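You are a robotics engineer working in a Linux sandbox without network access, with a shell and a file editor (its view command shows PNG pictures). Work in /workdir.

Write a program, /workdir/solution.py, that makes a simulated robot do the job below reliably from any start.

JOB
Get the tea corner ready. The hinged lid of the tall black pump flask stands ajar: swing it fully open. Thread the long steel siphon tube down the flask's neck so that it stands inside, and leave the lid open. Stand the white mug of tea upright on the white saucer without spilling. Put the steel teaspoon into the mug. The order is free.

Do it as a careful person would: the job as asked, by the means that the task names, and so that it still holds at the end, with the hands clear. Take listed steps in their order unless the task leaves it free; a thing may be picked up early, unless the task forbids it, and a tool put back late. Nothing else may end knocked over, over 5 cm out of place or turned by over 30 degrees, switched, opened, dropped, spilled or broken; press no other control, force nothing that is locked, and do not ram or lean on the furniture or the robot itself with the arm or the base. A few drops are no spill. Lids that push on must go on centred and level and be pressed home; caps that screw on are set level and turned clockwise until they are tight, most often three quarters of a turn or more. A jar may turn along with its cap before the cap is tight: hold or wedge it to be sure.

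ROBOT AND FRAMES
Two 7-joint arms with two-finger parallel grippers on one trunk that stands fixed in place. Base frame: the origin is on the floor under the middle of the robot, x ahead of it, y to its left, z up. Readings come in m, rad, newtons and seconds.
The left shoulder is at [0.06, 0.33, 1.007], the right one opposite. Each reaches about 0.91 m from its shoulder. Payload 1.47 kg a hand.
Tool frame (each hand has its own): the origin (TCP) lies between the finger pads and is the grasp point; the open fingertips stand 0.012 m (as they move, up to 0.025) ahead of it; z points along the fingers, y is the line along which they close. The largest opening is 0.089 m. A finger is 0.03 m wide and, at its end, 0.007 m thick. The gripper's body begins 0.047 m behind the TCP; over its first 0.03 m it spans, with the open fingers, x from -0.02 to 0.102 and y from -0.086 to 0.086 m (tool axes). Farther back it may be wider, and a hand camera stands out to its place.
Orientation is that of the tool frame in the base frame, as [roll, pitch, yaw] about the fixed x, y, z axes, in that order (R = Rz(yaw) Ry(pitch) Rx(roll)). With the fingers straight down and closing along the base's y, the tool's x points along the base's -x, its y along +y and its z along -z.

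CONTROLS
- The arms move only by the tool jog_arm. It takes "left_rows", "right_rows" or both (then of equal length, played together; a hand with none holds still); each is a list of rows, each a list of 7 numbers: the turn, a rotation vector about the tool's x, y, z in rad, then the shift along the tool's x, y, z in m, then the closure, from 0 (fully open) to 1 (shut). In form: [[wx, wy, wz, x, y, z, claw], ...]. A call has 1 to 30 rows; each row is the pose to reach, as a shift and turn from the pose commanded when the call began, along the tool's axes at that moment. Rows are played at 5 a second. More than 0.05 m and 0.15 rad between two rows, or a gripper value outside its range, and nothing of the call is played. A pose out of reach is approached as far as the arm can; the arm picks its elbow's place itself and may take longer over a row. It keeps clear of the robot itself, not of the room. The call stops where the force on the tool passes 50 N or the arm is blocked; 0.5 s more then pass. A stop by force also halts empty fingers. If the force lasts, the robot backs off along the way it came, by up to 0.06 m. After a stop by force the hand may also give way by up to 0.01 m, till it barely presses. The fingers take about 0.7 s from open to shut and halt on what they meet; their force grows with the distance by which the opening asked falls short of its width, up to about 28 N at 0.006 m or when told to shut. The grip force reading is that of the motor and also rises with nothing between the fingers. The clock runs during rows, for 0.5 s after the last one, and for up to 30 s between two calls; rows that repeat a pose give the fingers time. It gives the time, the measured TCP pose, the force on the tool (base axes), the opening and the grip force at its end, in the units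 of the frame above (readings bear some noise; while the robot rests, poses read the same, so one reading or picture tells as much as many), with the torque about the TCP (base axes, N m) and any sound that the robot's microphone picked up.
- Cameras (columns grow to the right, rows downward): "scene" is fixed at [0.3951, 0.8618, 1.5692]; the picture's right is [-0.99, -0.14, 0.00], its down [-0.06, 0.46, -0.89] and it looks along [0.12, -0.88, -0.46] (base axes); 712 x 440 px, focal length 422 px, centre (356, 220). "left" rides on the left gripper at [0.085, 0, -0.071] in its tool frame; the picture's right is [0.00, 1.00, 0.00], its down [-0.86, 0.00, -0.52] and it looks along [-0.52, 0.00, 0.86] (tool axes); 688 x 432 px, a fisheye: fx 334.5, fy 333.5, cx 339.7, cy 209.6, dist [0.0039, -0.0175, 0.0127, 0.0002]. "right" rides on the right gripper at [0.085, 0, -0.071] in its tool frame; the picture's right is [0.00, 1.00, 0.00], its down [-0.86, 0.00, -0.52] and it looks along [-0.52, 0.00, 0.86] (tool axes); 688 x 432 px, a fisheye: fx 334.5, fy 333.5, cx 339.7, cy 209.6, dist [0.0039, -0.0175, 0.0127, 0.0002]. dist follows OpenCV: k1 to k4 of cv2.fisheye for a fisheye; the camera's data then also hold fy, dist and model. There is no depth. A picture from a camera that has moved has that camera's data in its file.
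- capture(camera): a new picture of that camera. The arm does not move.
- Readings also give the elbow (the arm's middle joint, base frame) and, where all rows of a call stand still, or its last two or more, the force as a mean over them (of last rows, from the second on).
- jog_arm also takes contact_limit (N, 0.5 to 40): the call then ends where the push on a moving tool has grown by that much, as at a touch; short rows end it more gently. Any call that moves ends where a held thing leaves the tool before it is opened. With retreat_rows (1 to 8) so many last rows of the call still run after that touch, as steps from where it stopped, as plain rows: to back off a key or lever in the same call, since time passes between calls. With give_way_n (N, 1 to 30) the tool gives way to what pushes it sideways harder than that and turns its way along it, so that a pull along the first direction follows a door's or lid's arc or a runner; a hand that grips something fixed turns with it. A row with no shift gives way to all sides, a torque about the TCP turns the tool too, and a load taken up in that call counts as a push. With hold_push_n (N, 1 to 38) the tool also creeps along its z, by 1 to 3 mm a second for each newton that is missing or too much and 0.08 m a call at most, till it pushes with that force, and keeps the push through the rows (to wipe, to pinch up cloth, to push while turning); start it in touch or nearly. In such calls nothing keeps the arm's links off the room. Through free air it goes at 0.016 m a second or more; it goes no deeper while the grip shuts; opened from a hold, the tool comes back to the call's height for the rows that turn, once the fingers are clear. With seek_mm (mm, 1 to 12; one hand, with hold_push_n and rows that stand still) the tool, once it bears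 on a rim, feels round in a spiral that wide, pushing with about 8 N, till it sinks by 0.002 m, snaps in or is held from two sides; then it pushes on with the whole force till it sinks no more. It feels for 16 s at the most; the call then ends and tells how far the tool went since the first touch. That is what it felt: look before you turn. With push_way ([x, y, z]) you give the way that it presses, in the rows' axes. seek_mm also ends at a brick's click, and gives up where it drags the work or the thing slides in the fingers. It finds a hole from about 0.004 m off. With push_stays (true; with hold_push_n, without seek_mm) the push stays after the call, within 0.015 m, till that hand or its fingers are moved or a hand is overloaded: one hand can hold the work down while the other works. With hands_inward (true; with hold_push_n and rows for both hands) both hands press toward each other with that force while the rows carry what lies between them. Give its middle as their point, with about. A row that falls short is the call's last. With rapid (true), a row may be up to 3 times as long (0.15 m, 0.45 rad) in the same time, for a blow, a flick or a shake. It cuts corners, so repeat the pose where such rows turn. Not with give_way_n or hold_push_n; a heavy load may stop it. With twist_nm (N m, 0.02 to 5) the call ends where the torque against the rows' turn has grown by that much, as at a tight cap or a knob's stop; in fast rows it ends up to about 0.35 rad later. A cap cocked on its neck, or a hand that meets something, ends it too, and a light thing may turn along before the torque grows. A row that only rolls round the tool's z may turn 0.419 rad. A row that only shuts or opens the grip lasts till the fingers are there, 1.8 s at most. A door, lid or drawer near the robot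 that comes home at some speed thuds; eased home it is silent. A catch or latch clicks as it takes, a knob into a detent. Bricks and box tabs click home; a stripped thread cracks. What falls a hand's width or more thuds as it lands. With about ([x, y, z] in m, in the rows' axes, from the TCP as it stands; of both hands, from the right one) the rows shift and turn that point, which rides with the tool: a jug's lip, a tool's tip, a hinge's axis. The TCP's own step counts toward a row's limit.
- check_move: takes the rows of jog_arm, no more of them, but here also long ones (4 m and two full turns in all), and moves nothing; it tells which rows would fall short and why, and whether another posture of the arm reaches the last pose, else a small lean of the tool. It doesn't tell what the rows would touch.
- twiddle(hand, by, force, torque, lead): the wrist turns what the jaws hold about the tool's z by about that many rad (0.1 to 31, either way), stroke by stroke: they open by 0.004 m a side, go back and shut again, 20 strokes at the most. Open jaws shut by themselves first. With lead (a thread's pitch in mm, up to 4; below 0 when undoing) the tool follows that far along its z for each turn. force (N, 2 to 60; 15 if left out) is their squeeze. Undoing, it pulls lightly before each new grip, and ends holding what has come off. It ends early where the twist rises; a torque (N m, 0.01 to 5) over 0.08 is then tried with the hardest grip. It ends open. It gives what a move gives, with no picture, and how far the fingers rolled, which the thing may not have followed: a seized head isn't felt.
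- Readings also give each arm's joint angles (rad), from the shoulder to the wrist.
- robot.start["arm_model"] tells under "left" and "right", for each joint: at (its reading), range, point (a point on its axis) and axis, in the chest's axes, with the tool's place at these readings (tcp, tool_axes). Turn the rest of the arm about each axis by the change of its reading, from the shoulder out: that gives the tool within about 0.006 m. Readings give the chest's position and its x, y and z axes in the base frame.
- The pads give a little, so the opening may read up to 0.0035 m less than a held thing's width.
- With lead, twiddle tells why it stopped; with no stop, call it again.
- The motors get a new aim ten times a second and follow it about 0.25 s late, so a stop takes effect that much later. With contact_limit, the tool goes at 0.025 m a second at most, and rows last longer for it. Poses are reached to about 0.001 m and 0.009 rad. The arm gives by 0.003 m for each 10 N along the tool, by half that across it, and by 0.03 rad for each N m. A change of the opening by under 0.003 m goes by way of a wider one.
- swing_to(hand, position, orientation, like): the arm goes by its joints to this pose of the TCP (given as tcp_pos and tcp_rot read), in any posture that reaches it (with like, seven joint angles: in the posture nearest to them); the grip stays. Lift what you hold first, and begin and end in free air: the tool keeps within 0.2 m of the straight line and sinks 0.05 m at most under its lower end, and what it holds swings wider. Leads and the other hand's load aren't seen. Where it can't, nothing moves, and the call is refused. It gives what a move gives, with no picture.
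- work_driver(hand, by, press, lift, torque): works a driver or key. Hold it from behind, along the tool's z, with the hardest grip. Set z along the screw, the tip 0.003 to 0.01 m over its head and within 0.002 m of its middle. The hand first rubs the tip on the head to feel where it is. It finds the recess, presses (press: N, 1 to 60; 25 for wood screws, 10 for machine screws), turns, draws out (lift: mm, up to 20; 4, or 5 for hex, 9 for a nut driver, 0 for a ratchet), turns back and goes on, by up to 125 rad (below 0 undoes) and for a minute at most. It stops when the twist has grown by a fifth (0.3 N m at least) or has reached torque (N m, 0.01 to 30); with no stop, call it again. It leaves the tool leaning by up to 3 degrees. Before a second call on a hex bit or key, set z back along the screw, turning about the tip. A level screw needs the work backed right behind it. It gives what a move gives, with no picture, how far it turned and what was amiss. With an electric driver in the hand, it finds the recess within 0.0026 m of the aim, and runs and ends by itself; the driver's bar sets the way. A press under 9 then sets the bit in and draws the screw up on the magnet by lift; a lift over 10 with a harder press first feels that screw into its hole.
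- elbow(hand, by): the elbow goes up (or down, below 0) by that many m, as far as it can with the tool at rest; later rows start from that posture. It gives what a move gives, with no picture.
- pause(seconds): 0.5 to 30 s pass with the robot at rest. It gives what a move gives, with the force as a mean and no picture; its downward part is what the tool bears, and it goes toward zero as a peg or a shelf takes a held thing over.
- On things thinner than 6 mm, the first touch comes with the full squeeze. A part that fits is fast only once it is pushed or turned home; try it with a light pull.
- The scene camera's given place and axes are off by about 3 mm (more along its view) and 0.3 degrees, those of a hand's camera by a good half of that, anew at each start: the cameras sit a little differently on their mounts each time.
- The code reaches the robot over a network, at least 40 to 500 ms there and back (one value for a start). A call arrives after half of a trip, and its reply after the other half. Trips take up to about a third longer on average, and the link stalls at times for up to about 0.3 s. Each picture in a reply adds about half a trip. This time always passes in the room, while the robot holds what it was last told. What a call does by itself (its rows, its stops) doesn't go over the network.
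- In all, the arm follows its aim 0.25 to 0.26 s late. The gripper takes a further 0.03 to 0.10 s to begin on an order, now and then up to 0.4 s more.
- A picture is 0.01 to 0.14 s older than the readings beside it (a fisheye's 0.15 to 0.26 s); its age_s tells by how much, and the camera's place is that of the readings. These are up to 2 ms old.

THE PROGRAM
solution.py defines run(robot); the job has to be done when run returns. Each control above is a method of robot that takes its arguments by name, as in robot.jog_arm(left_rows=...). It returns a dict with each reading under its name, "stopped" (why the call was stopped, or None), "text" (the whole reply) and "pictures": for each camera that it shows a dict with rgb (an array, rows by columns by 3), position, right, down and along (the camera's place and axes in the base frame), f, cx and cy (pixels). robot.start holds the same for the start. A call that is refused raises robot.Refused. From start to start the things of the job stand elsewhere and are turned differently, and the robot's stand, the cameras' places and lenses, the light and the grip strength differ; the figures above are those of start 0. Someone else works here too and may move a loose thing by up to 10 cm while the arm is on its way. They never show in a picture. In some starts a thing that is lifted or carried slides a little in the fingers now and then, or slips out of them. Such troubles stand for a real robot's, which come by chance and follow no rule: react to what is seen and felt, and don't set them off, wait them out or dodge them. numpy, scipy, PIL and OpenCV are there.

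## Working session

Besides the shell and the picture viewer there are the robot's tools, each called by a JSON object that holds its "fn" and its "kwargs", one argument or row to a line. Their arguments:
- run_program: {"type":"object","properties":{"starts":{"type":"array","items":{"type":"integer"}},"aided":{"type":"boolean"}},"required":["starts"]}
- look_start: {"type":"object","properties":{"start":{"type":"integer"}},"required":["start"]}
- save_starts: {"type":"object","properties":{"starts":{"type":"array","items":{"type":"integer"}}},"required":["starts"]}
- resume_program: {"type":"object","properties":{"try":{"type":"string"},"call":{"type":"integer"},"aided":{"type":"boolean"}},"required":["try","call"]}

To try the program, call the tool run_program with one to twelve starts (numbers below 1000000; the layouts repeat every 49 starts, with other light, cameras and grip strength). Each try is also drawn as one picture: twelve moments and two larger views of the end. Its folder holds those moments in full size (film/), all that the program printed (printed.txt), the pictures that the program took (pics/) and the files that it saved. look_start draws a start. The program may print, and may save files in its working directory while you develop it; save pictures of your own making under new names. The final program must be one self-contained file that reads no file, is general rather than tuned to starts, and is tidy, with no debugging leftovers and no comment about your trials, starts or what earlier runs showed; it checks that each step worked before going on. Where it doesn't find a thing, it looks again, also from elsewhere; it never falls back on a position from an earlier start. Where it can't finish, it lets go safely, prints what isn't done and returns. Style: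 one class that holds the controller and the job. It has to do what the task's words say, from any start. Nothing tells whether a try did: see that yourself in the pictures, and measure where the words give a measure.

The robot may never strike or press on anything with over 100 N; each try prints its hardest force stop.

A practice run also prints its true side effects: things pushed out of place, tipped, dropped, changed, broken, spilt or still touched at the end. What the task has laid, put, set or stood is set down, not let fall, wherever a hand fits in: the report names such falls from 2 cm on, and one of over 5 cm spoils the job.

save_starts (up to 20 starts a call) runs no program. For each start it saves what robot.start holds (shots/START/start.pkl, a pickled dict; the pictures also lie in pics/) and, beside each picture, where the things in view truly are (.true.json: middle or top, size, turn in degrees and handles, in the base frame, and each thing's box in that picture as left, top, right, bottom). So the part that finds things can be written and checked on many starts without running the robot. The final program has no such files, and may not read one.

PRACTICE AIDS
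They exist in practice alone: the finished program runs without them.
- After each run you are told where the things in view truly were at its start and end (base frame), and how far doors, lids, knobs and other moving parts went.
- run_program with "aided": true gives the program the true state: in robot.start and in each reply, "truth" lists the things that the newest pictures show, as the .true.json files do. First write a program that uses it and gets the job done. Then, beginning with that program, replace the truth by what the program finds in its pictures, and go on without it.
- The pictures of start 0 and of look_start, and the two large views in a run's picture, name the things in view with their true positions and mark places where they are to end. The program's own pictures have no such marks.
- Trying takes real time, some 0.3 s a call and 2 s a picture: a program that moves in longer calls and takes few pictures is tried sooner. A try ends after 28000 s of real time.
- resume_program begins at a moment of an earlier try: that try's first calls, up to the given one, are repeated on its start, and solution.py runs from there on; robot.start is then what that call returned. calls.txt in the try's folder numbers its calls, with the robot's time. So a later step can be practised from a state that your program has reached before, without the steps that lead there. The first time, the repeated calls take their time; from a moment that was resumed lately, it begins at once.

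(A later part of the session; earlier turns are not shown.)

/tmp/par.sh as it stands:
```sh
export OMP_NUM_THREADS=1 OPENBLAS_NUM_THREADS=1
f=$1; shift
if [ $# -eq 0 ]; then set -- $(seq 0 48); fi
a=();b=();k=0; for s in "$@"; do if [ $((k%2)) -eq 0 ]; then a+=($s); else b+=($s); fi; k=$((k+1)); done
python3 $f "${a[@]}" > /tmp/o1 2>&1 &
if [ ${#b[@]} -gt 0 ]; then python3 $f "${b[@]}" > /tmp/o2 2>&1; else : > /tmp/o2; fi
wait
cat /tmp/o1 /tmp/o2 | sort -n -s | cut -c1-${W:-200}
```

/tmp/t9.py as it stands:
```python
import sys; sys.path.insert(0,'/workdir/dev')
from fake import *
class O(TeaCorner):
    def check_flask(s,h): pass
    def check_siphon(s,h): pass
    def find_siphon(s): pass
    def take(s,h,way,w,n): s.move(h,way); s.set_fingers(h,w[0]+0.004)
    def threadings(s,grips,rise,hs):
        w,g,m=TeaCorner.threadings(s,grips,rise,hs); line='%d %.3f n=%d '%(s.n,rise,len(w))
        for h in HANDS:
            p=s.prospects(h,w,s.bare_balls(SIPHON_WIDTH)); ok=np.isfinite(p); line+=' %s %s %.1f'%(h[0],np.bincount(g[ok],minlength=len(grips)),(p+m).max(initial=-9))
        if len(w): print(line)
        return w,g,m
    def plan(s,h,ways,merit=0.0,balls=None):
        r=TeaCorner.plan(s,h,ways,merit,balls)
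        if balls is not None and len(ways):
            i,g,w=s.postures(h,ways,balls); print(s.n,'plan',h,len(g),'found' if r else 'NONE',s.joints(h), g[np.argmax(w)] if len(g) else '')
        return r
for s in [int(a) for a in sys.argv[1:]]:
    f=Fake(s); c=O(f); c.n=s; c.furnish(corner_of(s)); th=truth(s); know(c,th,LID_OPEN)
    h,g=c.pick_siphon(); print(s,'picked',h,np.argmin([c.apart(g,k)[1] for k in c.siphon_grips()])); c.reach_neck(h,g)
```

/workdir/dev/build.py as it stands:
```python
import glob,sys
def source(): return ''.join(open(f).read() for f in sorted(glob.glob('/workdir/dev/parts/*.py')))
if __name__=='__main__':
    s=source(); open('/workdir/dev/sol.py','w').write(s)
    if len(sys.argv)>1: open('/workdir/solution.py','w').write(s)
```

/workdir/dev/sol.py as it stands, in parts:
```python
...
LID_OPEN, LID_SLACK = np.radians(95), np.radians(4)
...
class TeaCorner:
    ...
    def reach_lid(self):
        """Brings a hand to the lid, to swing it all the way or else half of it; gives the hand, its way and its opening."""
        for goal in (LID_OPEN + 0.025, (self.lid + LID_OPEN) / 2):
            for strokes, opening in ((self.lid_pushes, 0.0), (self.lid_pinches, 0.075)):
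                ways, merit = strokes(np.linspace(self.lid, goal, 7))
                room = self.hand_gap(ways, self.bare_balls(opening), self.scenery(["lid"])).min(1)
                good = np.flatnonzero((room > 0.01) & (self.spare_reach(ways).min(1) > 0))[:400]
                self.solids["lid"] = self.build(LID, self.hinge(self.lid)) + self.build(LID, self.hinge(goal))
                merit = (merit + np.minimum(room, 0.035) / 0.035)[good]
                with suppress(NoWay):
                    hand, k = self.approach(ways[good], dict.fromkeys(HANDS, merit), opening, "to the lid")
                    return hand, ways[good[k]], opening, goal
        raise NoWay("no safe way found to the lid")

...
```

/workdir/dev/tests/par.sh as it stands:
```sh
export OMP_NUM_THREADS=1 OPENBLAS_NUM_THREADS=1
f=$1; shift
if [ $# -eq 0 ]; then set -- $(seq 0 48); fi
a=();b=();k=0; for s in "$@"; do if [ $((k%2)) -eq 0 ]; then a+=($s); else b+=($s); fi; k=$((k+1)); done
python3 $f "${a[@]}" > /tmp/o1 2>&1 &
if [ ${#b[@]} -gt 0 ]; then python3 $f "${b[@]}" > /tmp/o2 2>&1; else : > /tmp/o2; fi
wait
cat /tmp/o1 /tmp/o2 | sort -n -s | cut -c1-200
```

{"fn": "run_program", "kwargs": {
  "starts": [1171,1148],
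  "aided": true
}}

```text
start 1171: the program ran to its end; ended at 66 s after 33 calls; force stops 0; side effects: none; picture: runs/046_start1171/film.png
truly, at the start (base frame, m): far flask lid middle [0.62, -0.253, 1.243], turned to 34.3 degrees (shut 0.0, open 95.0); flask siphon middle [0.468, -0.097, 0.915], turned 148.0 degrees; flask top [0.628, -0.255, 0.949], turned 78.0 degrees; mug middle [0.646, 0.234, 0.945], turned -91.0 degrees; saucer middle [0.441, 0.206, 0.911], turned -124.0 degrees; teaspoon middle [0.375, 0.007, 0.907], turned 81.0 degrees; far flask pump middle [0.594, -0.248, 1.251], slid to -0.0 (shut 0.0, open 0.022); pump flask middle [0.641, -0.258, 1.046], turned 78.0 degrees
truly, at the end (base frame, m): far flask lid middle [0.535, -0.234, 1.263], turned to 95.0 degrees (shut 0.0, open 95.0); flask siphon middle [0.468, -0.097, 0.915], turned 148.0 degrees; mug middle [0.646, 0.234, 0.945], turned -91.0 degrees; saucer middle [0.441, 0.206, 0.911], turned -124.0 degrees; teaspoon middle [0.375, 0.007, 0.907], turned 81.0 degrees; far flask pump middle [0.515, -0.23, 1.243], slid to -0.0 (shut 0.0, open 0.022); bottle cap middle [0.726, 0.064, 1.187], turned -140.0 degrees; water bottle middle [0.726, 0.064, 1.045], turned -140.0 degrees; pump flask middle [0.64, -0.258, 1.046], turned 77.0 degrees; bottle cap middle [0.803, 0.138, 1.187], turned -132.0 degrees; bottle cap middle [0.873, 0.033, 1.187], turned -65.0 degrees; soap bottle flip cap middle [0.805, 0.204, 1.106], turned to 152.0 degrees (shut 0.0, open 160.0); water bottle middle [0.803, 0.138, 1.045], turned -132.0 degrees
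truly, parts that move: far flask lid turns from 0 (shut) to 95 (open) degrees: 34.3 at the start, 33.9 to 95 on the way, 95 at the end; far flask pump slides from 0 (shut) to 22 (open) mm: -0 at the start, -0 to -0 on the way, -0 at the end; soap bottle flip cap turns from 0 (shut) to 160 (open) degrees: 152 at the start, 152 to 152 on the way, 152 at the end; tap spout turns from 0 (shut) to 115 (open) degrees: 0 at the start, 0 to 0 on the way, 0 at the end; tap lever turns from 0 (shut) to 45 (open) degrees: -0 at the start, -0 to -0 on the way, -0 at the end; far window handle turns from 0 (shut) to 90 (open) degrees: 0 at the start, 0 to 0 on the way, 0 at the end; wall cupboard door turns from 0 (shut) to 78 (open) degrees: 0 at the start, 0 to 0 on the way, 0 at the end
seen lid 33.9 err [-1.7  0.7] right 0.075 [0.144 0.    0.021] [ 0.57  0.   -0.82] [0.82 0.   0.57]
ease<take<swing_lid lid 34.3 [0. 0. 0.] open 0.0746 [0.1, 0.0, 1.2] [0.01, -0.01, 0.0] 
ease<take<swing_lid lid 34.3 [0. 0. 0.] open 0.0746 [-0.6, 0.8, -1.0] [0.05, -0.01, 0.01] 
set_fingers<take<swing_lid lid 33.9 [-0.1 -0.7 -0.6] open 0.0595 [1.7, -2.1, 2.4] [-0.23, 0.16, 0.06] 
ease<swing_lid lid 95.0 [-2.1  1.3 -0.6] open 0.0590 [1.1, 0.2, -2.8] [0.25, -0.07, -0.02] 
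set_fingers<let_go<swing_lid lid 95.0 [-0.3 -0.3 -1.1] open 0.0754 [-0.1, -0.7, -0.5] [0.02, -0.01, -0.02] 
ease<let_go<swing_lid lid 95.0 [-0.3 -0.3 -1.1] open 0.0754 [0.7, 0.0, 0.0] [-0.01, 0.02, 0.04] 
seen after 94.7

start 1148: the program ran to its end; ended at 76 s after 32 calls; force stops 0; side effects: none; picture: runs/046_start1148/film.png
truly, at the start (base frame, m): far flask lid middle [0.679, -0.268, 1.243], turned to 34.3 degrees (shut 0.0, open 95.0); flask siphon middle [0.418, -0.147, 0.915], turned 148.0 degrees; mug middle [0.589, 0.181, 0.945], turned -25.0 degrees; saucer middle [0.414, 0.119, 0.911], turned 90.0 degrees; teaspoon middle [0.512, 0.005, 0.907], turned 1.0 degrees; far flask pump middle [0.652, -0.265, 1.251], slid to -0.0 (shut 0.0, open 0.022); pump flask middle [0.7, -0.27, 1.046], turned 84.0 degrees
truly, at the end (base frame, m): far flask lid middle [0.592, -0.258, 1.263], turned to 95.0 degrees (shut 0.0, open 95.0); flask siphon middle [0.418, -0.147, 0.915], turned 148.0 degrees; mug middle [0.589, 0.181, 0.945], turned -25.0 degrees; saucer middle [0.414, 0.119, 0.911], turned 90.0 degrees; teaspoon middle [0.512, 0.005, 0.907], turned 1.0 degrees; far flask pump middle [0.572, -0.256, 1.243], slid to -0.0 (shut 0.0, open 0.022); bottle cap middle [0.676, 0.014, 1.187], turned -140.0 degrees; water bottle middle [0.676, 0.014, 1.045], turned -140.0 degrees; pump flask middle [0.7, -0.269, 1.046], turned 84.0 degrees; bottle cap middle [0.753, 0.088, 1.187], turned -132.0 degrees; bottle cap middle [0.823, -0.017, 1.187], turned -65.0 degrees; water bottle middle [0.753, 0.088, 1.045], turned -132.0 degrees; water bottle middle [0.823, -0.017, 1.045], turned -65.0 degrees; soap bottle flip cap middle [0.755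, 0.154, 1.106], turned to 152.0 degrees (shut 0.0, open 160.0)
truly, parts that move: far flask lid turns from 0 (shut) to 95 (open) degrees: 34.3 at the start, 33.8 to 95 on the way, 95 at the end; far flask pump slides from 0 (shut) to 22 (open) mm: -0 at the start, -0 to -0 on the way, -0 at the end; soap bottle flip cap turns from 0 (shut) to 160 (open) degrees: 152 at the start, 152 to 152 on the way, 152 at the end; tap spout turns from 0 (shut) to 115 (open) degrees: 0 at the start, 0 to 0 on the way, 0 at the end; far window handle turns from 0 (shut) to 90 (open) degrees: 0 at the start, 0 to 0 on the way, 0 at the end; tap lever turns from 0 (shut) to 45 (open) degrees: -0 at the start, -0 to -0 on the way, -0 at the end
seen lid 32.8 err [-0.5  0.8] right 0.075 [ 0.144 -0.     0.021] [ 0.53 -0.   -0.85] [0.85 0.   0.53]
ease<take<swing_lid lid 34.3 [0. 0. 0.] open 0.0746 [-0.1, 0.5, -0.2] [-0.01, -0.02, -0.02] 
ease<take<swing_lid lid 34.3 [0. 0. 0.] open 0.0746 [0.4, -0.7, -0.1] [-0.04, 0.02, 0.01] 
set_fingers<take<swing_lid lid 33.9 [0. 0. 0.] open 0.0592 [-0.5, -0.7, -0.3] [-0.04, -0.02, 0.0] 
ease<swing_lid lid 95.0 [-2.1  0.3 -0.6] open 0.0583 [2.5, -0.3, -1.1] [0.16, 0.03, 0.05] 
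set_fingers<let_go<swing_lid lid 95.0 [-0.1  0.3 -0.6] open 0.0747 [0.4, 0.4, 0.3] [0.01, -0.02, 0.0] 
ease<let_go<swing_lid lid 95.0 [-0.1  0.3 -0.6] open 0.0747 [0.6, 0.3, 0.2] [-0.01, -0.04, 0.0] 
seen after 94.5
```

```bash
cd /workdir && cp dev/old/sol_043.py solution.py
```

```text
(no output)
```

```bash
cd /workdir && python3 - <<'E'
p='/workdir/dev/parts/3b_job.py'; t=open(p).read()
a='''        for goal in (LID_OPEN + 0.025, (self.lid + LID_OPEN) / 2):
            for strokes, opening in ((self.lid_pushes, 0.0), (self.lid_pinches, 0.075)):
'''
b='''        for angle in (LID_OPEN, (self.lid + LID_OPEN) / 2):
            for strokes, opening, goal in ((self.lid_pushes, 0.0, angle + 0.025), (self.lid_pinches, 0.075, angle + 0.05)):
'''
assert a in t; t=t.replace(a,b)
a='''        """Brings a hand to the lid, to swing it all the way or else half of it; gives the hand, its way and its opening."""'''
b='''        """Brings a hand to the lid, to swing it against its stop or else half way; gives hand, way, opening and goal."""'''
assert a in t; t=t.replace(a,b)
open(p,'w').write(t)
E
python3 dev/build.py; awk 'length>130' dev/sol.py; timeout 570 bash dev/tests/par.sh dev/tests/t9.py $(seq 98 146) > /tmp/all.txt; grep -c ' ok ' /tmp/all.txt; grep -v 'lid:.0/96' /tmp/all.txt; grep '\[' /tmp/all.txt
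```

```text
49
112 14 ok lid:r75/98 fla:r sip:r r60 mug:l spo:l 22s
119 21 ok lid:r75/98 fla:r sip:r r80 mug:l spo:l 27s
126 28 ok lid:r75/98 fla:r sip:r r45 mug:l spo:l 19s
135 37 ok lid:r75/98 fla:r sip:l r45 mug:l spo:l 19s
142 44 ok lid:r75/98 fla:r sip:r sip:l r60 mug:l spo:l 22s
```

```bash
cd /workdir && python3 dev/build.py x && cp solution.py dev/old/sol_047.py && cp -r dev/parts dev/old/parts_047 && diff dev/old/sol_043.py solution.py
```

```text
1221,1223c1221,1223
<         """Brings a hand to the lid, to swing it all the way or else half of it; gives the hand, its way and its opening."""
<         for goal in (LID_OPEN + 0.025, (self.lid + LID_OPEN) / 2):
<             for strokes, opening in ((self.lid_pushes, 0.0), (self.lid_pinches, 0.075)):
---
>         """Brings a hand to the lid, to swing it against its stop or else half way; gives hand, way, opening and goal."""
>         for angle in (LID_OPEN, (self.lid + LID_OPEN) / 2):
>             for strokes, opening, goal in ((self.lid_pushes, 0.0, angle + 0.025), (self.lid_pinches, 0.075, angle + 0.05)):
```

{"fn": "run_program", "kwargs": {
  "starts": [1176,1190,1191,1192,1197,1199,1204,1208,1213,1216,1220,1224]
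}}

```text
start 1176: the program ran to its end; ended at 288 s after 146 calls; force stops 0; side effects: none; picture: runs/047_start1176/film.png
truly, at the start (base frame, m): far flask lid middle [0.651, -0.247, 1.243], turned to 34.3 degrees (shut 0.0, open 95.0); flask siphon middle [0.518, -0.097, 0.915], turned 148.0 degrees; mug middle [0.716, 0.236, 0.945], turned 72.0 degrees; saucer middle [0.512, 0.213, 0.911], turned -72.0 degrees; teaspoon middle [0.59, 0.07, 0.907], turned 0.0 degrees; pump flask middle [0.654, -0.226, 1.046], turned 171.0 degrees
truly, at the end (base frame, m): far flask lid middle [0.638, -0.333, 1.263], turned to 95.0 degrees (shut 0.0, open 95.0); flask siphon middle [0.657, -0.237, 1.074], turned 113.0 degrees; mug middle [0.517, 0.23, 0.952], turned 72.0 degrees; saucer middle [0.512, 0.213, 0.911], turned -72.0 degrees; teaspoon middle [0.514, 0.19, 0.977], turned 94.0 degrees; pump flask middle [0.654, -0.226, 1.046], turned 171.0 degrees
truly, parts that move: far flask lid turns from 0 (shut) to 95 (open) degrees: 34.3 at the start, 34.3 to 95 on the way, 95 at the end; soap bottle flip cap turns from 0 (shut) to 160 (open) degrees: 152 at the start, 152 to 152 on the way, 152 at the end; far flask pump slides from 0 (shut) to 22 (open) mm: -0 at the start, -0 to -0 on the way, -0 at the end; tap lever turns from 0 (shut) to 45 (open) degrees: -0 at the start, -0 to -0 on the way, -0 at the end; tap spout turns from 0 (shut) to 115 (open) degrees: 0 at the start, 0 to 0 on the way, 0 at the end
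The tea corner is ready.

start 1190: the program ran to its end; ended at 290 s after 139 calls; force stops 0; side effects: none; picture: runs/047_start1190/film.png
truly, at the start (base frame, m): far flask lid middle [0.712, -0.274, 1.243], turned to 34.3 degrees (shut 0.0, open 95.0); flask siphon middle [0.518, -0.097, 0.915], turned 148.0 degrees; flask top [0.716, -0.281, 0.949], turned 31.0 degrees; mug middle [0.7, 0.209, 0.945], turned 90.0 degrees; saucer middle [0.549, 0.193, 0.911], turned -10.0 degrees; teaspoon middle [0.508, 0.056, 0.907], turned -5.0 degrees; far flask pump middle [0.698, -0.251, 1.251], slid to -0.0 (shut 0.0, open 0.022)
truly, at the end (base frame, m): far flask lid middle [0.67, -0.196, 1.263], turned to 94.5 degrees (shut 0.0, open 95.0); flask siphon middle [0.716, -0.275, 1.074], turned -124.0 degrees; mug middle [0.548, 0.212, 0.952], turned 90.0 degrees; saucer middle [0.549, 0.193, 0.911], turned -10.0 degrees; teaspoon middle [0.563, 0.177, 0.978], turned 153.0 degrees; far flask pump middle [0.661, -0.178, 1.244], slid to -0.0 (shut 0.0, open 0.022)
truly, parts that move: far flask lid turns from 0 (shut) to 95 (open) degrees: 34.3 at the start, 32.4 to 94.7 on the way, 94.5 at the end; far flask pump slides from 0 (shut) to 22 (open) mm: -0 at the start, -0 to -0 on the way, -0 at the end; soap bottle flip cap turns from 0 (shut) to 160 (open) degrees: 152 at the start, 152 to 152 on the way, 152 at the end; far window handle turns from 0 (shut) to 90 (open) degrees: 0 at the start, 0 to 0 on the way, 0 at the end; tap lever turns from 0 (shut) to 45 (open) degrees: -0 at the start, -0 to -0 on the way, -0 at the end; tap spout turns from 0 (shut) to 115 (open) degrees: 0 at the start, 0 to 0 on the way, 0 at the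 end
The tea corner is ready.

start 1191: the program ran to its end; ended at 342 s after 172 calls; force stops 0; side effects: none; picture: runs/047_start1191/film.png
truly, at the start (base frame, m): far flask lid middle [0.628, -0.245, 1.243], turned to 34.3 degrees (shut 0.0, open 95.0); flask siphon middle [0.368, -0.097, 0.915], turned 148.0 degrees; mug middle [0.544, 0.211, 0.945], turned 172.0 degrees; saucer middle [0.38, 0.19, 0.911], turned -90.0 degrees; teaspoon middle [0.44, 0.07, 0.907], turned 0.0 degrees; pump flask middle [0.623, -0.266, 1.046], turned -12.0 degrees; far flask pump middle [0.633, -0.219, 1.251], slid to -0.0 (shut 0.0, open 0.022); bottle cap middle [0.626, 0.064, 1.187], turned -140.0 degrees; soap bottle flip cap middle [0.705, 0.204, 1.106], turned to 152.0 degrees (shut 0.0, open 160.0); bottle cap middle [0.703, 0.138, 1.187], turned -132.0 degrees; tap spout middle [0.701, 0.546, 1.162], turned to 0.0 degrees (shut 0.0, open 115.0); water bottle middle [0.626, 0.064, 1.045], turned -140.0 degrees
truly, at the end (base frame, m): far flask lid middle [0.646, -0.161, 1.263], turned to 95.0 degrees (shut 0.0, open 95.0); flask siphon middle [0.621, -0.255, 1.074], turned -125.0 degrees; mug middle [0.365, 0.196, 0.952], turned 169.0 degrees; saucer middle [0.38, 0.19, 0.911], turned -90.0 degrees; teaspoon middle [0.384, 0.171, 0.977], turned 127.0 degrees
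truly, parts that move: far flask lid turns from 0 (shut) to 95 (open) degrees: 34.3 at the start, 34.3 to 95 on the way, 95 at the end; far flask pump slides from 0 (shut) to 22 (open) mm: -0 at the start, -0 to -0 on the way, -0 at the end; soap bottle flip cap turns from 0 (shut) to 160 (open) degrees: 152 at the start, 152 to 152 on the way, 152 at the end; tap spout turns from 0 (shut) to 115 (open) degrees: 0 at the start, 0 to 0 on the way, 0 at the end; tap lever turns from 0 (shut) to 45 (open) degrees: -0 at the start, -0 to -0 on the way, -0 at the end; far window handle turns from 0 (shut) to 90 (open) degrees: 0 at the start, 0 to 0 on the way, 0 at the end
Trouble: the mug slid down onto the counter.
Trouble: the spoon slipped out of the fingers.
The tea corner is ready.

start 1192: the program ran to its end; ended at 284 s after 133 calls; force stops 0; side effects: none; picture: runs/047_start1192/film.png
truly, at the start (base frame, m): far flask lid middle [0.746, -0.303, 1.243], turned to 34.3 degrees (shut 0.0, open 95.0); flask siphon middle [0.518, -0.097, 0.915], turned 148.0 degrees; flask top [0.739, -0.298, 0.949], turned -125.0 degrees; mug middle [0.7, 0.209, 0.945], turned 90.0 degrees; saucer middle [0.521, 0.225, 0.911], turned 12.0 degrees; teaspoon middle [0.59, 0.07, 0.907], turned 0.0 degrees
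truly, at the end (base frame, m): far flask lid middle [0.817, -0.352, 1.263], turned to 95.0 degrees (shut 0.0, open 95.0); flask siphon middle [0.733, -0.301, 1.074], turned 151.0 degrees; mug middle [0.519, 0.246, 0.952], turned 90.0 degrees; saucer middle [0.521, 0.225, 0.911], turned 12.0 degrees; teaspoon middle [0.529, 0.207, 0.976], turned 117.0 degrees
truly, parts that move: far flask lid turns from 0 (shut) to 95 (open) degrees: 34.3 at the start, 34.3 to 95 on the way, 95 at the end; soap bottle flip cap turns from 0 (shut) to 160 (open) degrees: 152 at the start, 152 to 152 on the way, 152 at the end; far window handle turns from 0 (shut) to 90 (open) degrees: 0 at the start, 0 to 0 on the way, 0 at the end; far flask pump slides from 0 (shut) to 22 (open) mm: -0 at the start, -0 to -0 on the way, -0 at the end; tap lever turns from 0 (shut) to 45 (open) degrees: -0 at the start, -0 to -0 on the way, -0 at the end; tap spout turns from 0 (shut) to 115 (open) degrees: 0 at the start, 0 to 0 on the way, 0 at the end
The tea corner is ready.

start 1197: the program ran to its end; ended at 338 s after 161 calls; force stops 0; side effects: none; picture: runs/047_start1197/film.png
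truly, at the start (base frame, m): far flask lid middle [0.679, -0.268, 1.243], turned to 34.3 degrees (shut 0.0, open 95.0); flask siphon middle [0.418, -0.147, 0.915], turned 148.0 degrees; flask top [0.687, -0.269, 0.949], turned 84.0 degrees; mug middle [0.589, 0.181, 0.945], turned -25.0 degrees; saucer middle [0.414, 0.119, 0.911], turned 90.0 degrees; teaspoon middle [0.512, 0.005, 0.907], turned 1.0 degrees; far flask pump middle [0.652, -0.265, 1.251], slid to -0.0 (shut 0.0, open 0.022); pump flask middle [0.7, -0.27, 1.046], turned 84.0 degrees
truly, at the end (base frame, m): far flask lid middle [0.593, -0.257, 1.263], turned to 95.0 degrees (shut 0.0, open 95.0); flask siphon middle [0.687, -0.262, 1.074], turned -177.0 degrees; mug middle [0.434, 0.112, 0.952], turned -25.0 degrees; saucer middle [0.414, 0.119, 0.911], turned 90.0 degrees; teaspoon middle [0.439, 0.11, 0.977], turned 150.0 degrees
truly, parts that move: far flask lid turns from 0 (shut) to 95 (open) degrees: 34.3 at the start, 33.7 to 95 on the way, 95 at the end; far flask pump slides from 0 (shut) to 22 (open) mm: -0 at the start, -0 to -0 on the way, -0 at the end; soap bottle flip cap turns from 0 (shut) to 160 (open) degrees: 152 at the start, 152 to 152 on the way, 152 at the end; tap spout turns from 0 (shut) to 115 (open) degrees: 0 at the start, 0 to 0 on the way, 0 at the end; far window handle turns from 0 (shut) to 90 (open) degrees: 0 at the start, 0 to 0 on the way, 0 at the end; tap lever turns from 0 (shut) to 45 (open) degrees: -0 at the start, -0 to -0 on the way, -0 at the end
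Trouble: the fingers missed the spoon.
The tea corner is ready.

start 1199: the program ran to its end; ended at 362 s after 177 calls; force stops 0; side effects: none; picture: runs/047_start1199/film.png
truly, at the start (base frame, m): far flask lid middle [0.626, -0.194, 1.243], turned to 34.3 degrees (shut 0.0, open 95.0); flask siphon middle [0.418, -0.147, 0.915], turned 148.0 degrees; mug middle [0.564, 0.183, 0.945], turned -101.0 degrees; saucer middle [0.4, 0.164, 0.911], turned 84.0 degrees; teaspoon middle [0.468, 0.005, 0.907], turned -3.0 degrees; far flask pump middle [0.6, -0.199, 1.251], slid to -0.0 (shut 0.0, open 0.022); pump flask middle [0.647, -0.191, 1.046], turned 100.0 degrees
truly, at the end (base frame, m): far flask lid middle [0.54, -0.211, 1.263], turned to 95.0 degrees (shut 0.0, open 95.0); flask siphon middle [0.637, -0.197, 1.074], turned -60.0 degrees; mug middle [0.398, 0.144, 0.952], turned -102.0 degrees; saucer middle [0.4, 0.164, 0.911], turned 84.0 degrees; teaspoon middle [0.411, 0.133, 0.981], turned 98.0 degrees; far flask pump middle [0.52, -0.215, 1.243], slid to -0.0 (shut 0.0, open 0.022)
truly, parts that move: far flask lid turns from 0 (shut) to 95 (open) degrees: 34.3 at the start, 34.3 to 95 on the way, 95 at the end; far flask pump slides from 0 (shut) to 22 (open) mm: -0 at the start, -0 to -0 on the way, -0 at the end; soap bottle flip cap turns from 0 (shut) to 160 (open) degrees: 152 at the start, 152 to 152 on the way, 152 at the end; tap spout turns from 0 (shut) to 115 (open) degrees: 0 at the start, 0 to 0 on the way, 0 at the end; tap lever turns from 0 (shut) to 45 (open) degrees: -0 at the start, -0 to -0 on the way, -0 at the end; far window handle turns from 0 (shut) to 90 (open) degrees: 0 at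 the start, 0 to 0 on the way, 0 at the end; far sliding window slides from 0 (shut) to 520 (open) mm: 0 at the start, 0 to 0 on the way, 0 at the end
Trouble: the siphon slipped out of the fingers.
The tea corner is ready.

start 1204: the program ran to its end; ended at 303 s after 140 calls; force stops 0; side effects: none; picture: runs/047_start1204/film.png
truly, at the start (base frame, m): far flask lid middle [0.556, -0.223, 1.243], turned to 34.3 degrees (shut 0.0, open 95.0); flask siphon middle [0.368, -0.097, 0.915], turned 148.0 degrees; mug middle [0.521, 0.237, 0.945], turned 84.0 degrees; saucer middle [0.376, 0.2, 0.911], turned -87.0 degrees; teaspoon middle [0.44, 0.07, 0.907], turned 0.0 degrees; pump flask middle [0.57, -0.239, 1.046], turned 41.0 degrees; far flask pump middle [0.538, -0.202, 1.251], slid to -0.0 (shut 0.0, open 0.022); bottle cap middle [0.626, 0.064, 1.187], turned -140.0 degrees; soap bottle flip cap middle [0.705, 0.204, 1.106], turned to 152.0 degrees (shut 0.0, open 160.0); bottle cap middle [0.703, 0.138, 1.187], turned -132.0 degrees; tap spout middle [0.701, 0.546, 1.162], turned to 0.0 degrees (shut 0.0, open 115.0); water bottle middle [0.626, 0.064, 1.045], turned -140.0 degrees
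truly, at the end (base frame, m): far flask lid middle [0.499, -0.157, 1.263], turned to 95.0 degrees (shut 0.0, open 95.0); flask siphon middle [0.566, -0.231, 1.074], turned -11.0 degrees; mug middle [0.377, 0.217, 0.952], turned 84.0 degrees; saucer middle [0.376, 0.2, 0.911], turned -87.0 degrees; teaspoon middle [0.379, 0.176, 0.976], turned 106.0 degrees
truly, parts that move: far flask lid turns from 0 (shut) to 95 (open) degrees: 34.3 at the start, 34.3 to 95 on the way, 95 at the end; far flask pump slides from 0 (shut) to 22 (open) mm: -0 at the start, -0 to -0 on the way, -0 at the end; soap bottle flip cap turns from 0 (shut) to 160 (open) degrees: 152 at the start, 152 to 152 on the way, 152 at the end; tap spout turns from 0 (shut) to 115 (open) degrees: 0 at the start, 0 to 0 on the way, 0 at the end; tap lever turns from 0 (shut) to 45 (open) degrees: -0 at the start, -0 to -0 on the way, -0 at the end; far window handle turns from 0 (shut) to 90 (open) degrees: 0 at the start, 0 to 0 on the way, 0 at the end
The tea corner is ready.

start 1208: the program ran to its end; ended at 287 s after 135 calls; force stops 0; side effects: none; picture: runs/047_start1208/film.png
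truly, at the start (base frame, m): far flask lid middle [0.708, -0.241, 1.243], turned to 34.3 degrees (shut 0.0, open 95.0); flask siphon middle [0.418, -0.097, 0.915], turned 148.0 degrees; mug middle [0.6, 0.209, 0.945], turned 90.0 degrees; saucer middle [0.432, 0.206, 0.911], turned 95.0 degrees; teaspoon middle [0.388, 0.051, 0.907], turned 177.0 degrees; pump flask middle [0.71, -0.262, 1.046], turned 4.0 degrees; far flask pump middle [0.706, -0.214, 1.251], slid to -0.0 (shut 0.0, open 0.022); bottle cap middle [0.676, 0.064, 1.187], turned -140.0 degrees
truly, at the end (base frame, m): far flask lid middle [0.702, -0.155, 1.263], turned to 95.0 degrees (shut 0.0, open 95.0); flask siphon middle [0.714, -0.247, 1.074], turned 151.0 degrees; mug middle [0.433, 0.228, 0.952], turned 90.0 degrees; saucer middle [0.432, 0.206, 0.911], turned 95.0 degrees; teaspoon middle [0.438, 0.183, 0.979], turned 110.0 degrees
truly, parts that move: far flask lid turns from 0 (shut) to 95 (open) degrees: 34.3 at the start, 34.3 to 95 on the way, 95 at the end; far flask pump slides from 0 (shut) to 22 (open) mm: -0 at the start, -0 to -0 on the way, -0 at the end; soap bottle flip cap turns from 0 (shut) to 160 (open) degrees: 152 at the start, 152 to 152 on the way, 152 at the end; tap spout turns from 0 (shut) to 115 (open) degrees: 0 at the start, 0 to 0 on the way, 0 at the end; tap lever turns from 0 (shut) to 45 (open) degrees: -0 at the start, -0 to -0 on the way, -0 at the end; far window handle turns from 0 (shut) to 90 (open) degrees: 0 at the start, 0 to 0 on the way, 0 at the end
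The tea corner is ready.

start 1213: the program ran to its end; ended at 340 s after 157 calls; force stops 0; side effects: none; picture: runs/047_start1213/film.png
truly, at the start (base frame, m): far flask lid middle [0.659, -0.182, 1.243], turned to 34.3 degrees (shut 0.0, open 95.0); flask siphon middle [0.368, -0.097, 0.915], turned 148.0 degrees; mug middle [0.55, 0.209, 0.945], turned 90.0 degrees; saucer middle [0.338, 0.202, 0.911], turned -28.0 degrees; teaspoon middle [0.263, 0.002, 0.907], turned 97.0 degrees; far flask pump middle [0.632, -0.185, 1.251], slid to -0.0 (shut 0.0, open 0.022); pump flask middle [0.68, -0.179, 1.046], turned 97.0 degrees; bottle cap middle [0.626, 0.064, 1.187], turned -140.0 degrees; soap bottle flip cap middle [0.705, 0.204, 1.106], turned to 152.0 degrees (shut 0.0, open 160.0); bottle cap middle [0.703, 0.138, 1.187], turned -132.0 degrees; tap spout middle [0.701, 0.546, 1.162], turned to 0.0 degrees (shut 0.0, open 115.0); water bottle middle [0.626, 0.064, 1.045], turned -140.0 degrees
truly, at the end (base frame, m): far flask lid middle [0.573, -0.192, 1.263], turned to 95.0 degrees (shut 0.0, open 95.0); flask siphon middle [0.673, -0.184, 1.074], turned -41.0 degrees; mug middle [0.347, 0.221, 0.952], turned 68.0 degrees; saucer middle [0.338, 0.202, 0.911], turned -28.0 degrees; teaspoon middle [0.344, 0.181, 0.977], turned 105.0 degrees
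truly, parts that move: far flask lid turns from 0 (shut) to 95 (open) degrees: 34.3 at the start, 34.2 to 95 on the way, 95 at the end; far flask pump slides from 0 (shut) to 22 (open) mm: -0 at the start, -0 to -0 on the way, -0 at the end; soap bottle flip cap turns from 0 (shut) to 160 (open) degrees: 152 at the start, 152 to 152 on the way, 152 at the end; tap spout turns from 0 (shut) to 115 (open) degrees: 0 at the start, 0 to 0 on the way, 0 at the end; tap lever turns from 0 (shut) to 45 (open) degrees: -0 at the start, -0 to -0 on the way, -0 at the end; far window handle turns from 0 (shut) to 90 (open) degrees: 0 at the start, 0 to 0 on the way, 0 at the end
Trouble: the spoon is no longer where it was.
The tea corner is ready.

start 1216: the program ran to its end; ended at 351 s after 178 calls; force stops 0; side effects: none; picture: runs/047_start1216/film.png
truly, at the start (base frame, m): far flask lid middle [0.565, -0.134, 1.243], turned to 34.3 degrees (shut 0.0, open 95.0); flask siphon middle [0.418, -0.097, 0.915], turned 148.0 degrees; mug middle [0.591, 0.244, 0.945], turned -89.0 degrees; saucer middle [0.408, 0.189, 0.911], turned 6.0 degrees; teaspoon middle [0.564, 0.103, 0.907], turned -86.0 degrees; pump flask middle [0.57, -0.155, 1.046], turned 11.0 degrees; far flask pump middle [0.56, -0.108, 1.251], slid to -0.0 (shut 0.0, open 0.022); bottle cap middle [0.676, 0.064, 1.187], turned -140.0 degrees
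truly, at the end (base frame, m): far flask lid middle [0.549, -0.049, 1.263], turned to 95.0 degrees (shut 0.0, open 95.0); flask siphon middle [0.569, -0.14, 1.074], turned -96.0 degrees; mug middle [0.411, 0.167, 0.952], turned -88.0 degrees; saucer middle [0.408, 0.189, 0.911], turned 6.0 degrees; teaspoon middle [0.418, 0.161, 0.978], turned 111.0 degrees; pump flask middle [0.569, -0.155, 1.046], turned 11.0 degrees
truly, parts that move: far flask lid turns from 0 (shut) to 95 (open) degrees: 34.3 at the start, 34.3 to 95 on the way, 95 at the end; far flask pump slides from 0 (shut) to 22 (open) mm: -0 at the start, -0 to -0 on the way, -0 at the end; soap bottle flip cap turns from 0 (shut) to 160 (open) degrees: 152 at the start, 152 to 152 on the way, 152 at the end; tap spout turns from 0 (shut) to 115 (open) degrees: 0 at the start, 0 to 0 on the way, 0 at the end; tap lever turns from 0 (shut) to 45 (open) degrees: -0 at the start, -0 to -0 on the way, -0 at the end; far window handle turns from 0 (shut) to 90 (open) degrees: 0 at the start, 0 to 0 on the way, 0 at the end
Trouble: the mug slid down onto the counter.
Trouble: the mug slid down onto the counter.
The tea corner is ready.

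start 1220: the program ran to its end; ended at 333 s after 148 calls; force stops 0; side effects: none; picture: runs/047_start1220/film.png
truly, at the start (base frame, m): far flask lid middle [0.62, -0.253, 1.243], turned to 34.3 degrees (shut 0.0, open 95.0); flask siphon middle [0.468, -0.097, 0.915], turned 148.0 degrees; mug middle [0.646, 0.234, 0.945], turned -91.0 degrees; saucer middle [0.441, 0.206, 0.911], turned -124.0 degrees; teaspoon middle [0.375, 0.007, 0.907], turned 81.0 degrees; far flask pump middle [0.594, -0.248, 1.251], slid to -0.0 (shut 0.0, open 0.022); pump flask middle [0.641, -0.258, 1.046], turned 78.0 degrees
truly, at the end (base frame, m): far flask lid middle [0.535, -0.234, 1.263], turned to 95.0 degrees (shut 0.0, open 95.0); flask siphon middle [0.631, -0.256, 1.074], turned -104.0 degrees; mug middle [0.442, 0.185, 0.952], turned -91.0 degrees; saucer middle [0.441, 0.206, 0.911], turned -124.0 degrees; teaspoon middle [0.461, 0.216, 0.976], turned -154.0 degrees; far flask pump middle [0.515, -0.229, 1.243], slid to -0.0 (shut 0.0, open 0.022)
truly, parts that move: far flask lid turns from 0 (shut) to 95 (open) degrees: 34.3 at the start, 33.9 to 95 on the way, 95 at the end; far flask pump slides from 0 (shut) to 22 (open) mm: -0 at the start, -0 to -0 on the way, -0 at the end; soap bottle flip cap turns from 0 (shut) to 160 (open) degrees: 152 at the start, 152 to 152 on the way, 152 at the end; far window handle turns from 0 (shut) to 90 (open) degrees: 0 at the start, 0 to 0 on the way, 0 at the end; tap spout turns from 0 (shut) to 115 (open) degrees: 0 at the start, 0 to 0 on the way, 0 at the end; tap lever turns from 0 (shut) to 45 (open) degrees: -0 at the start, -0 to -0 on the way, -0 at the end
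The tea corner is ready.

start 1224: the program ran to its end; ended at 311 s after 146 calls; force stops 0; side effects: none; picture: runs/047_start1224/film.png
truly, at the start (base frame, m): far flask lid middle [0.71, -0.267, 1.243], turned to 34.3 degrees (shut 0.0, open 95.0); flask siphon middle [0.418, -0.147, 0.915], turned 148.0 degrees; mug middle [0.6, 0.159, 0.945], turned 90.0 degrees; saucer middle [0.456, 0.183, 0.911], turned 178.0 degrees; teaspoon middle [0.506, -0.086, 0.907], turned -86.0 degrees; far flask pump middle [0.684, -0.272, 1.251], slid to -0.0 (shut 0.0, open 0.022); pump flask middle [0.731, -0.263, 1.046], turned 101.0 degrees
truly, at the end (base frame, m): far flask lid middle [0.625, -0.283, 1.263], turned to 95.0 degrees (shut 0.0, open 95.0); flask siphon middle [0.713, -0.261, 1.074], turned 18.0 degrees; mug middle [0.455, 0.201, 0.952], turned 90.0 degrees; saucer middle [0.456, 0.183, 0.911], turned 178.0 degrees; teaspoon middle [0.475, 0.172, 0.977], turned 152.0 degrees
truly, parts that move: far flask lid turns from 0 (shut) to 95 (open) degrees: 34.3 at the start, 34.3 to 95 on the way, 95 at the end; far flask pump slides from 0 (shut) to 22 (open) mm: -0 at the start, -0 to -0 on the way, -0 at the end; soap bottle flip cap turns from 0 (shut) to 160 (open) degrees: 152 at the start, 152 to 152 on the way, 152 at the end; tap spout turns from 0 (shut) to 115 (open) degrees: 0 at the start, 0 to 0 on the way, 0 at the end; far window handle turns from 0 (shut) to 90 (open) degrees: 0 at the start, 0 to 0 on the way, 0 at the end; tap lever turns from 0 (shut) to 45 (open) degrees: -0 at the start, -0 to -0 on the way, -0 at the end
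The tea corner is ready.
```

```bash
cd /workdir && cmp solution.py runs/047_start1224/solution.py && echo same && grep -nE '^(import|from) |open\(|print\(|truth|pickle' solution.py | cut -c1-140; cat > /tmp/close.py <<'E'
import glob,cv2,numpy as np
ims=[]
for d in sorted(glob.glob('/workdir/runs/047_*')):
    ps=sorted(p for p in glob.glob(d+'/pics/*.png') if 'scene' not in p)
    pair=np.hstack([cv2.resize(cv2.imread(ps[-i])[0:290,190:500],(250,234)) for i in (3,1)])
    ims.append(cv2.putText(pair,d[-4:],(4,18),0,0.6,(0,255,255),2))
cv2.imwrite('/workdir/view/close.png',np.vstack([np.hstack(ims[i:i+3]) for i in range(0,12,3)]))
E
dev/py /tmp/close.py
```

```text
same
2:from contextlib import suppress
3:from itertools import product
4:from types import SimpleNamespace
6:import cv2
7:import numpy as np
8:from scipy.spatial.transform import Rotation
1248:    def lid_is_open(self):
1607:                print(f"Trouble: {trouble}.")
1633:        print("Not done: " + "; ".join(undone) + "." if undone else "The tea corner is ready.")
```

View /workdir/view/close.png

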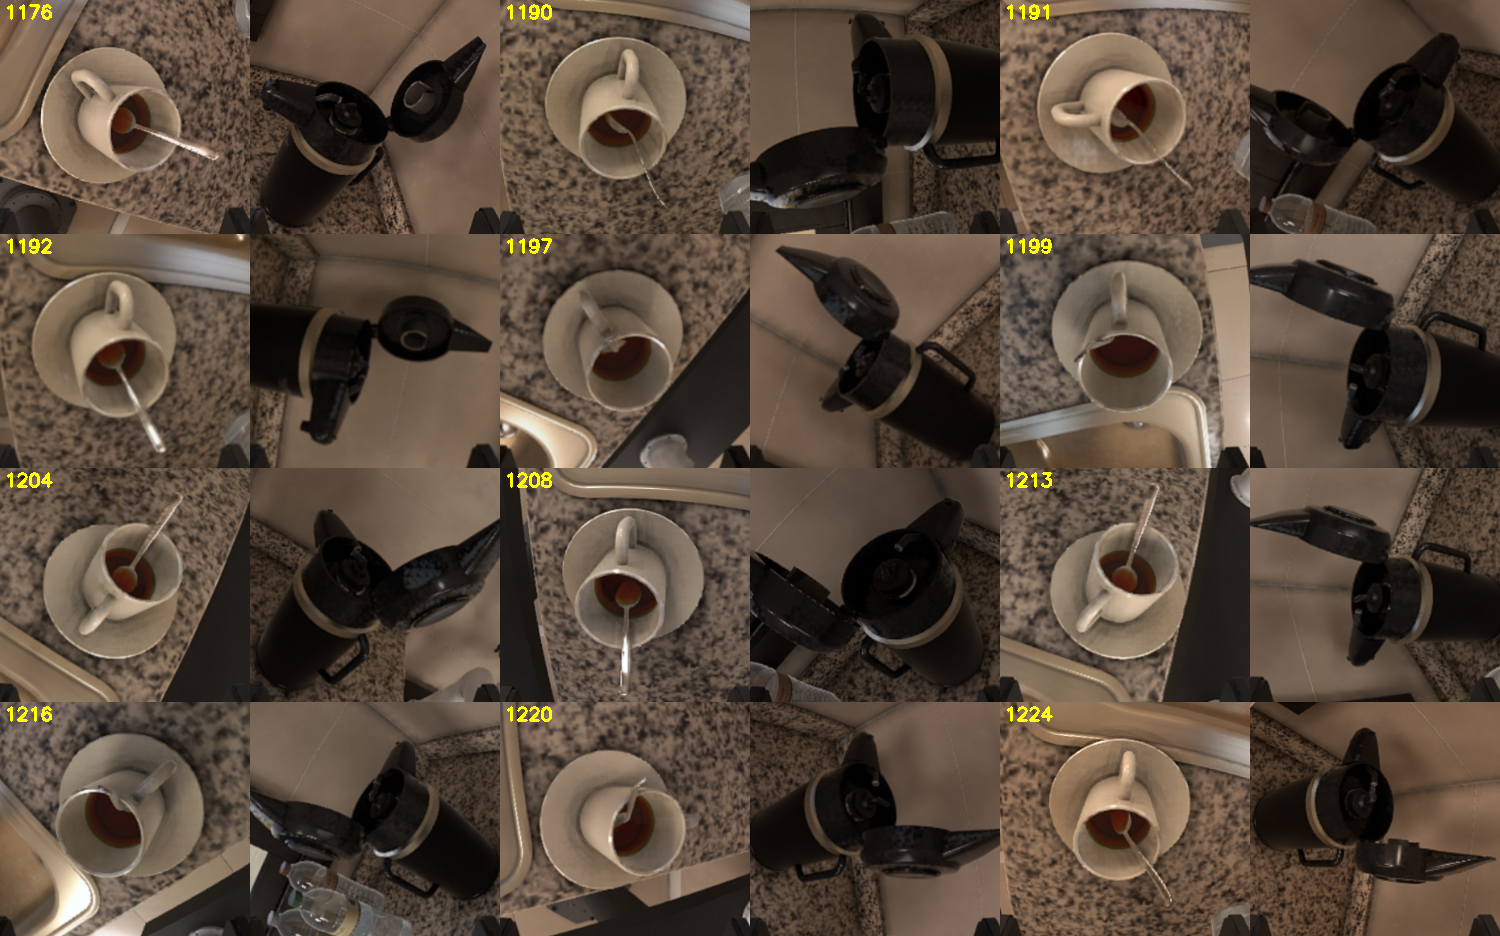

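```bash
cd /workdir && cmp solution.py dev/old/sol_047.py && echo identical && python3 -m py_compile solution.py && echo compiles && wc -l solution.py && grep -nE "open\(|np\.load|pickle|imread|imwrite|truth|\.save\(" solution.py | head; grep -nE "^(class|def|import|from) " solution.py
```

```text
identical
compiles
1637 solution.py
1248:    def lid_is_open(self):
2:from contextlib import suppress
3:from itertools import product
4:from types import SimpleNamespace
6:import cv2
7:import numpy as np
8:from scipy.spatial.transform import Rotation
107:class Trouble(Exception):
111:class NoWay(Trouble):
115:class Lost(Trouble):
119:class TeaCorner:
1636:def run(robot):
```

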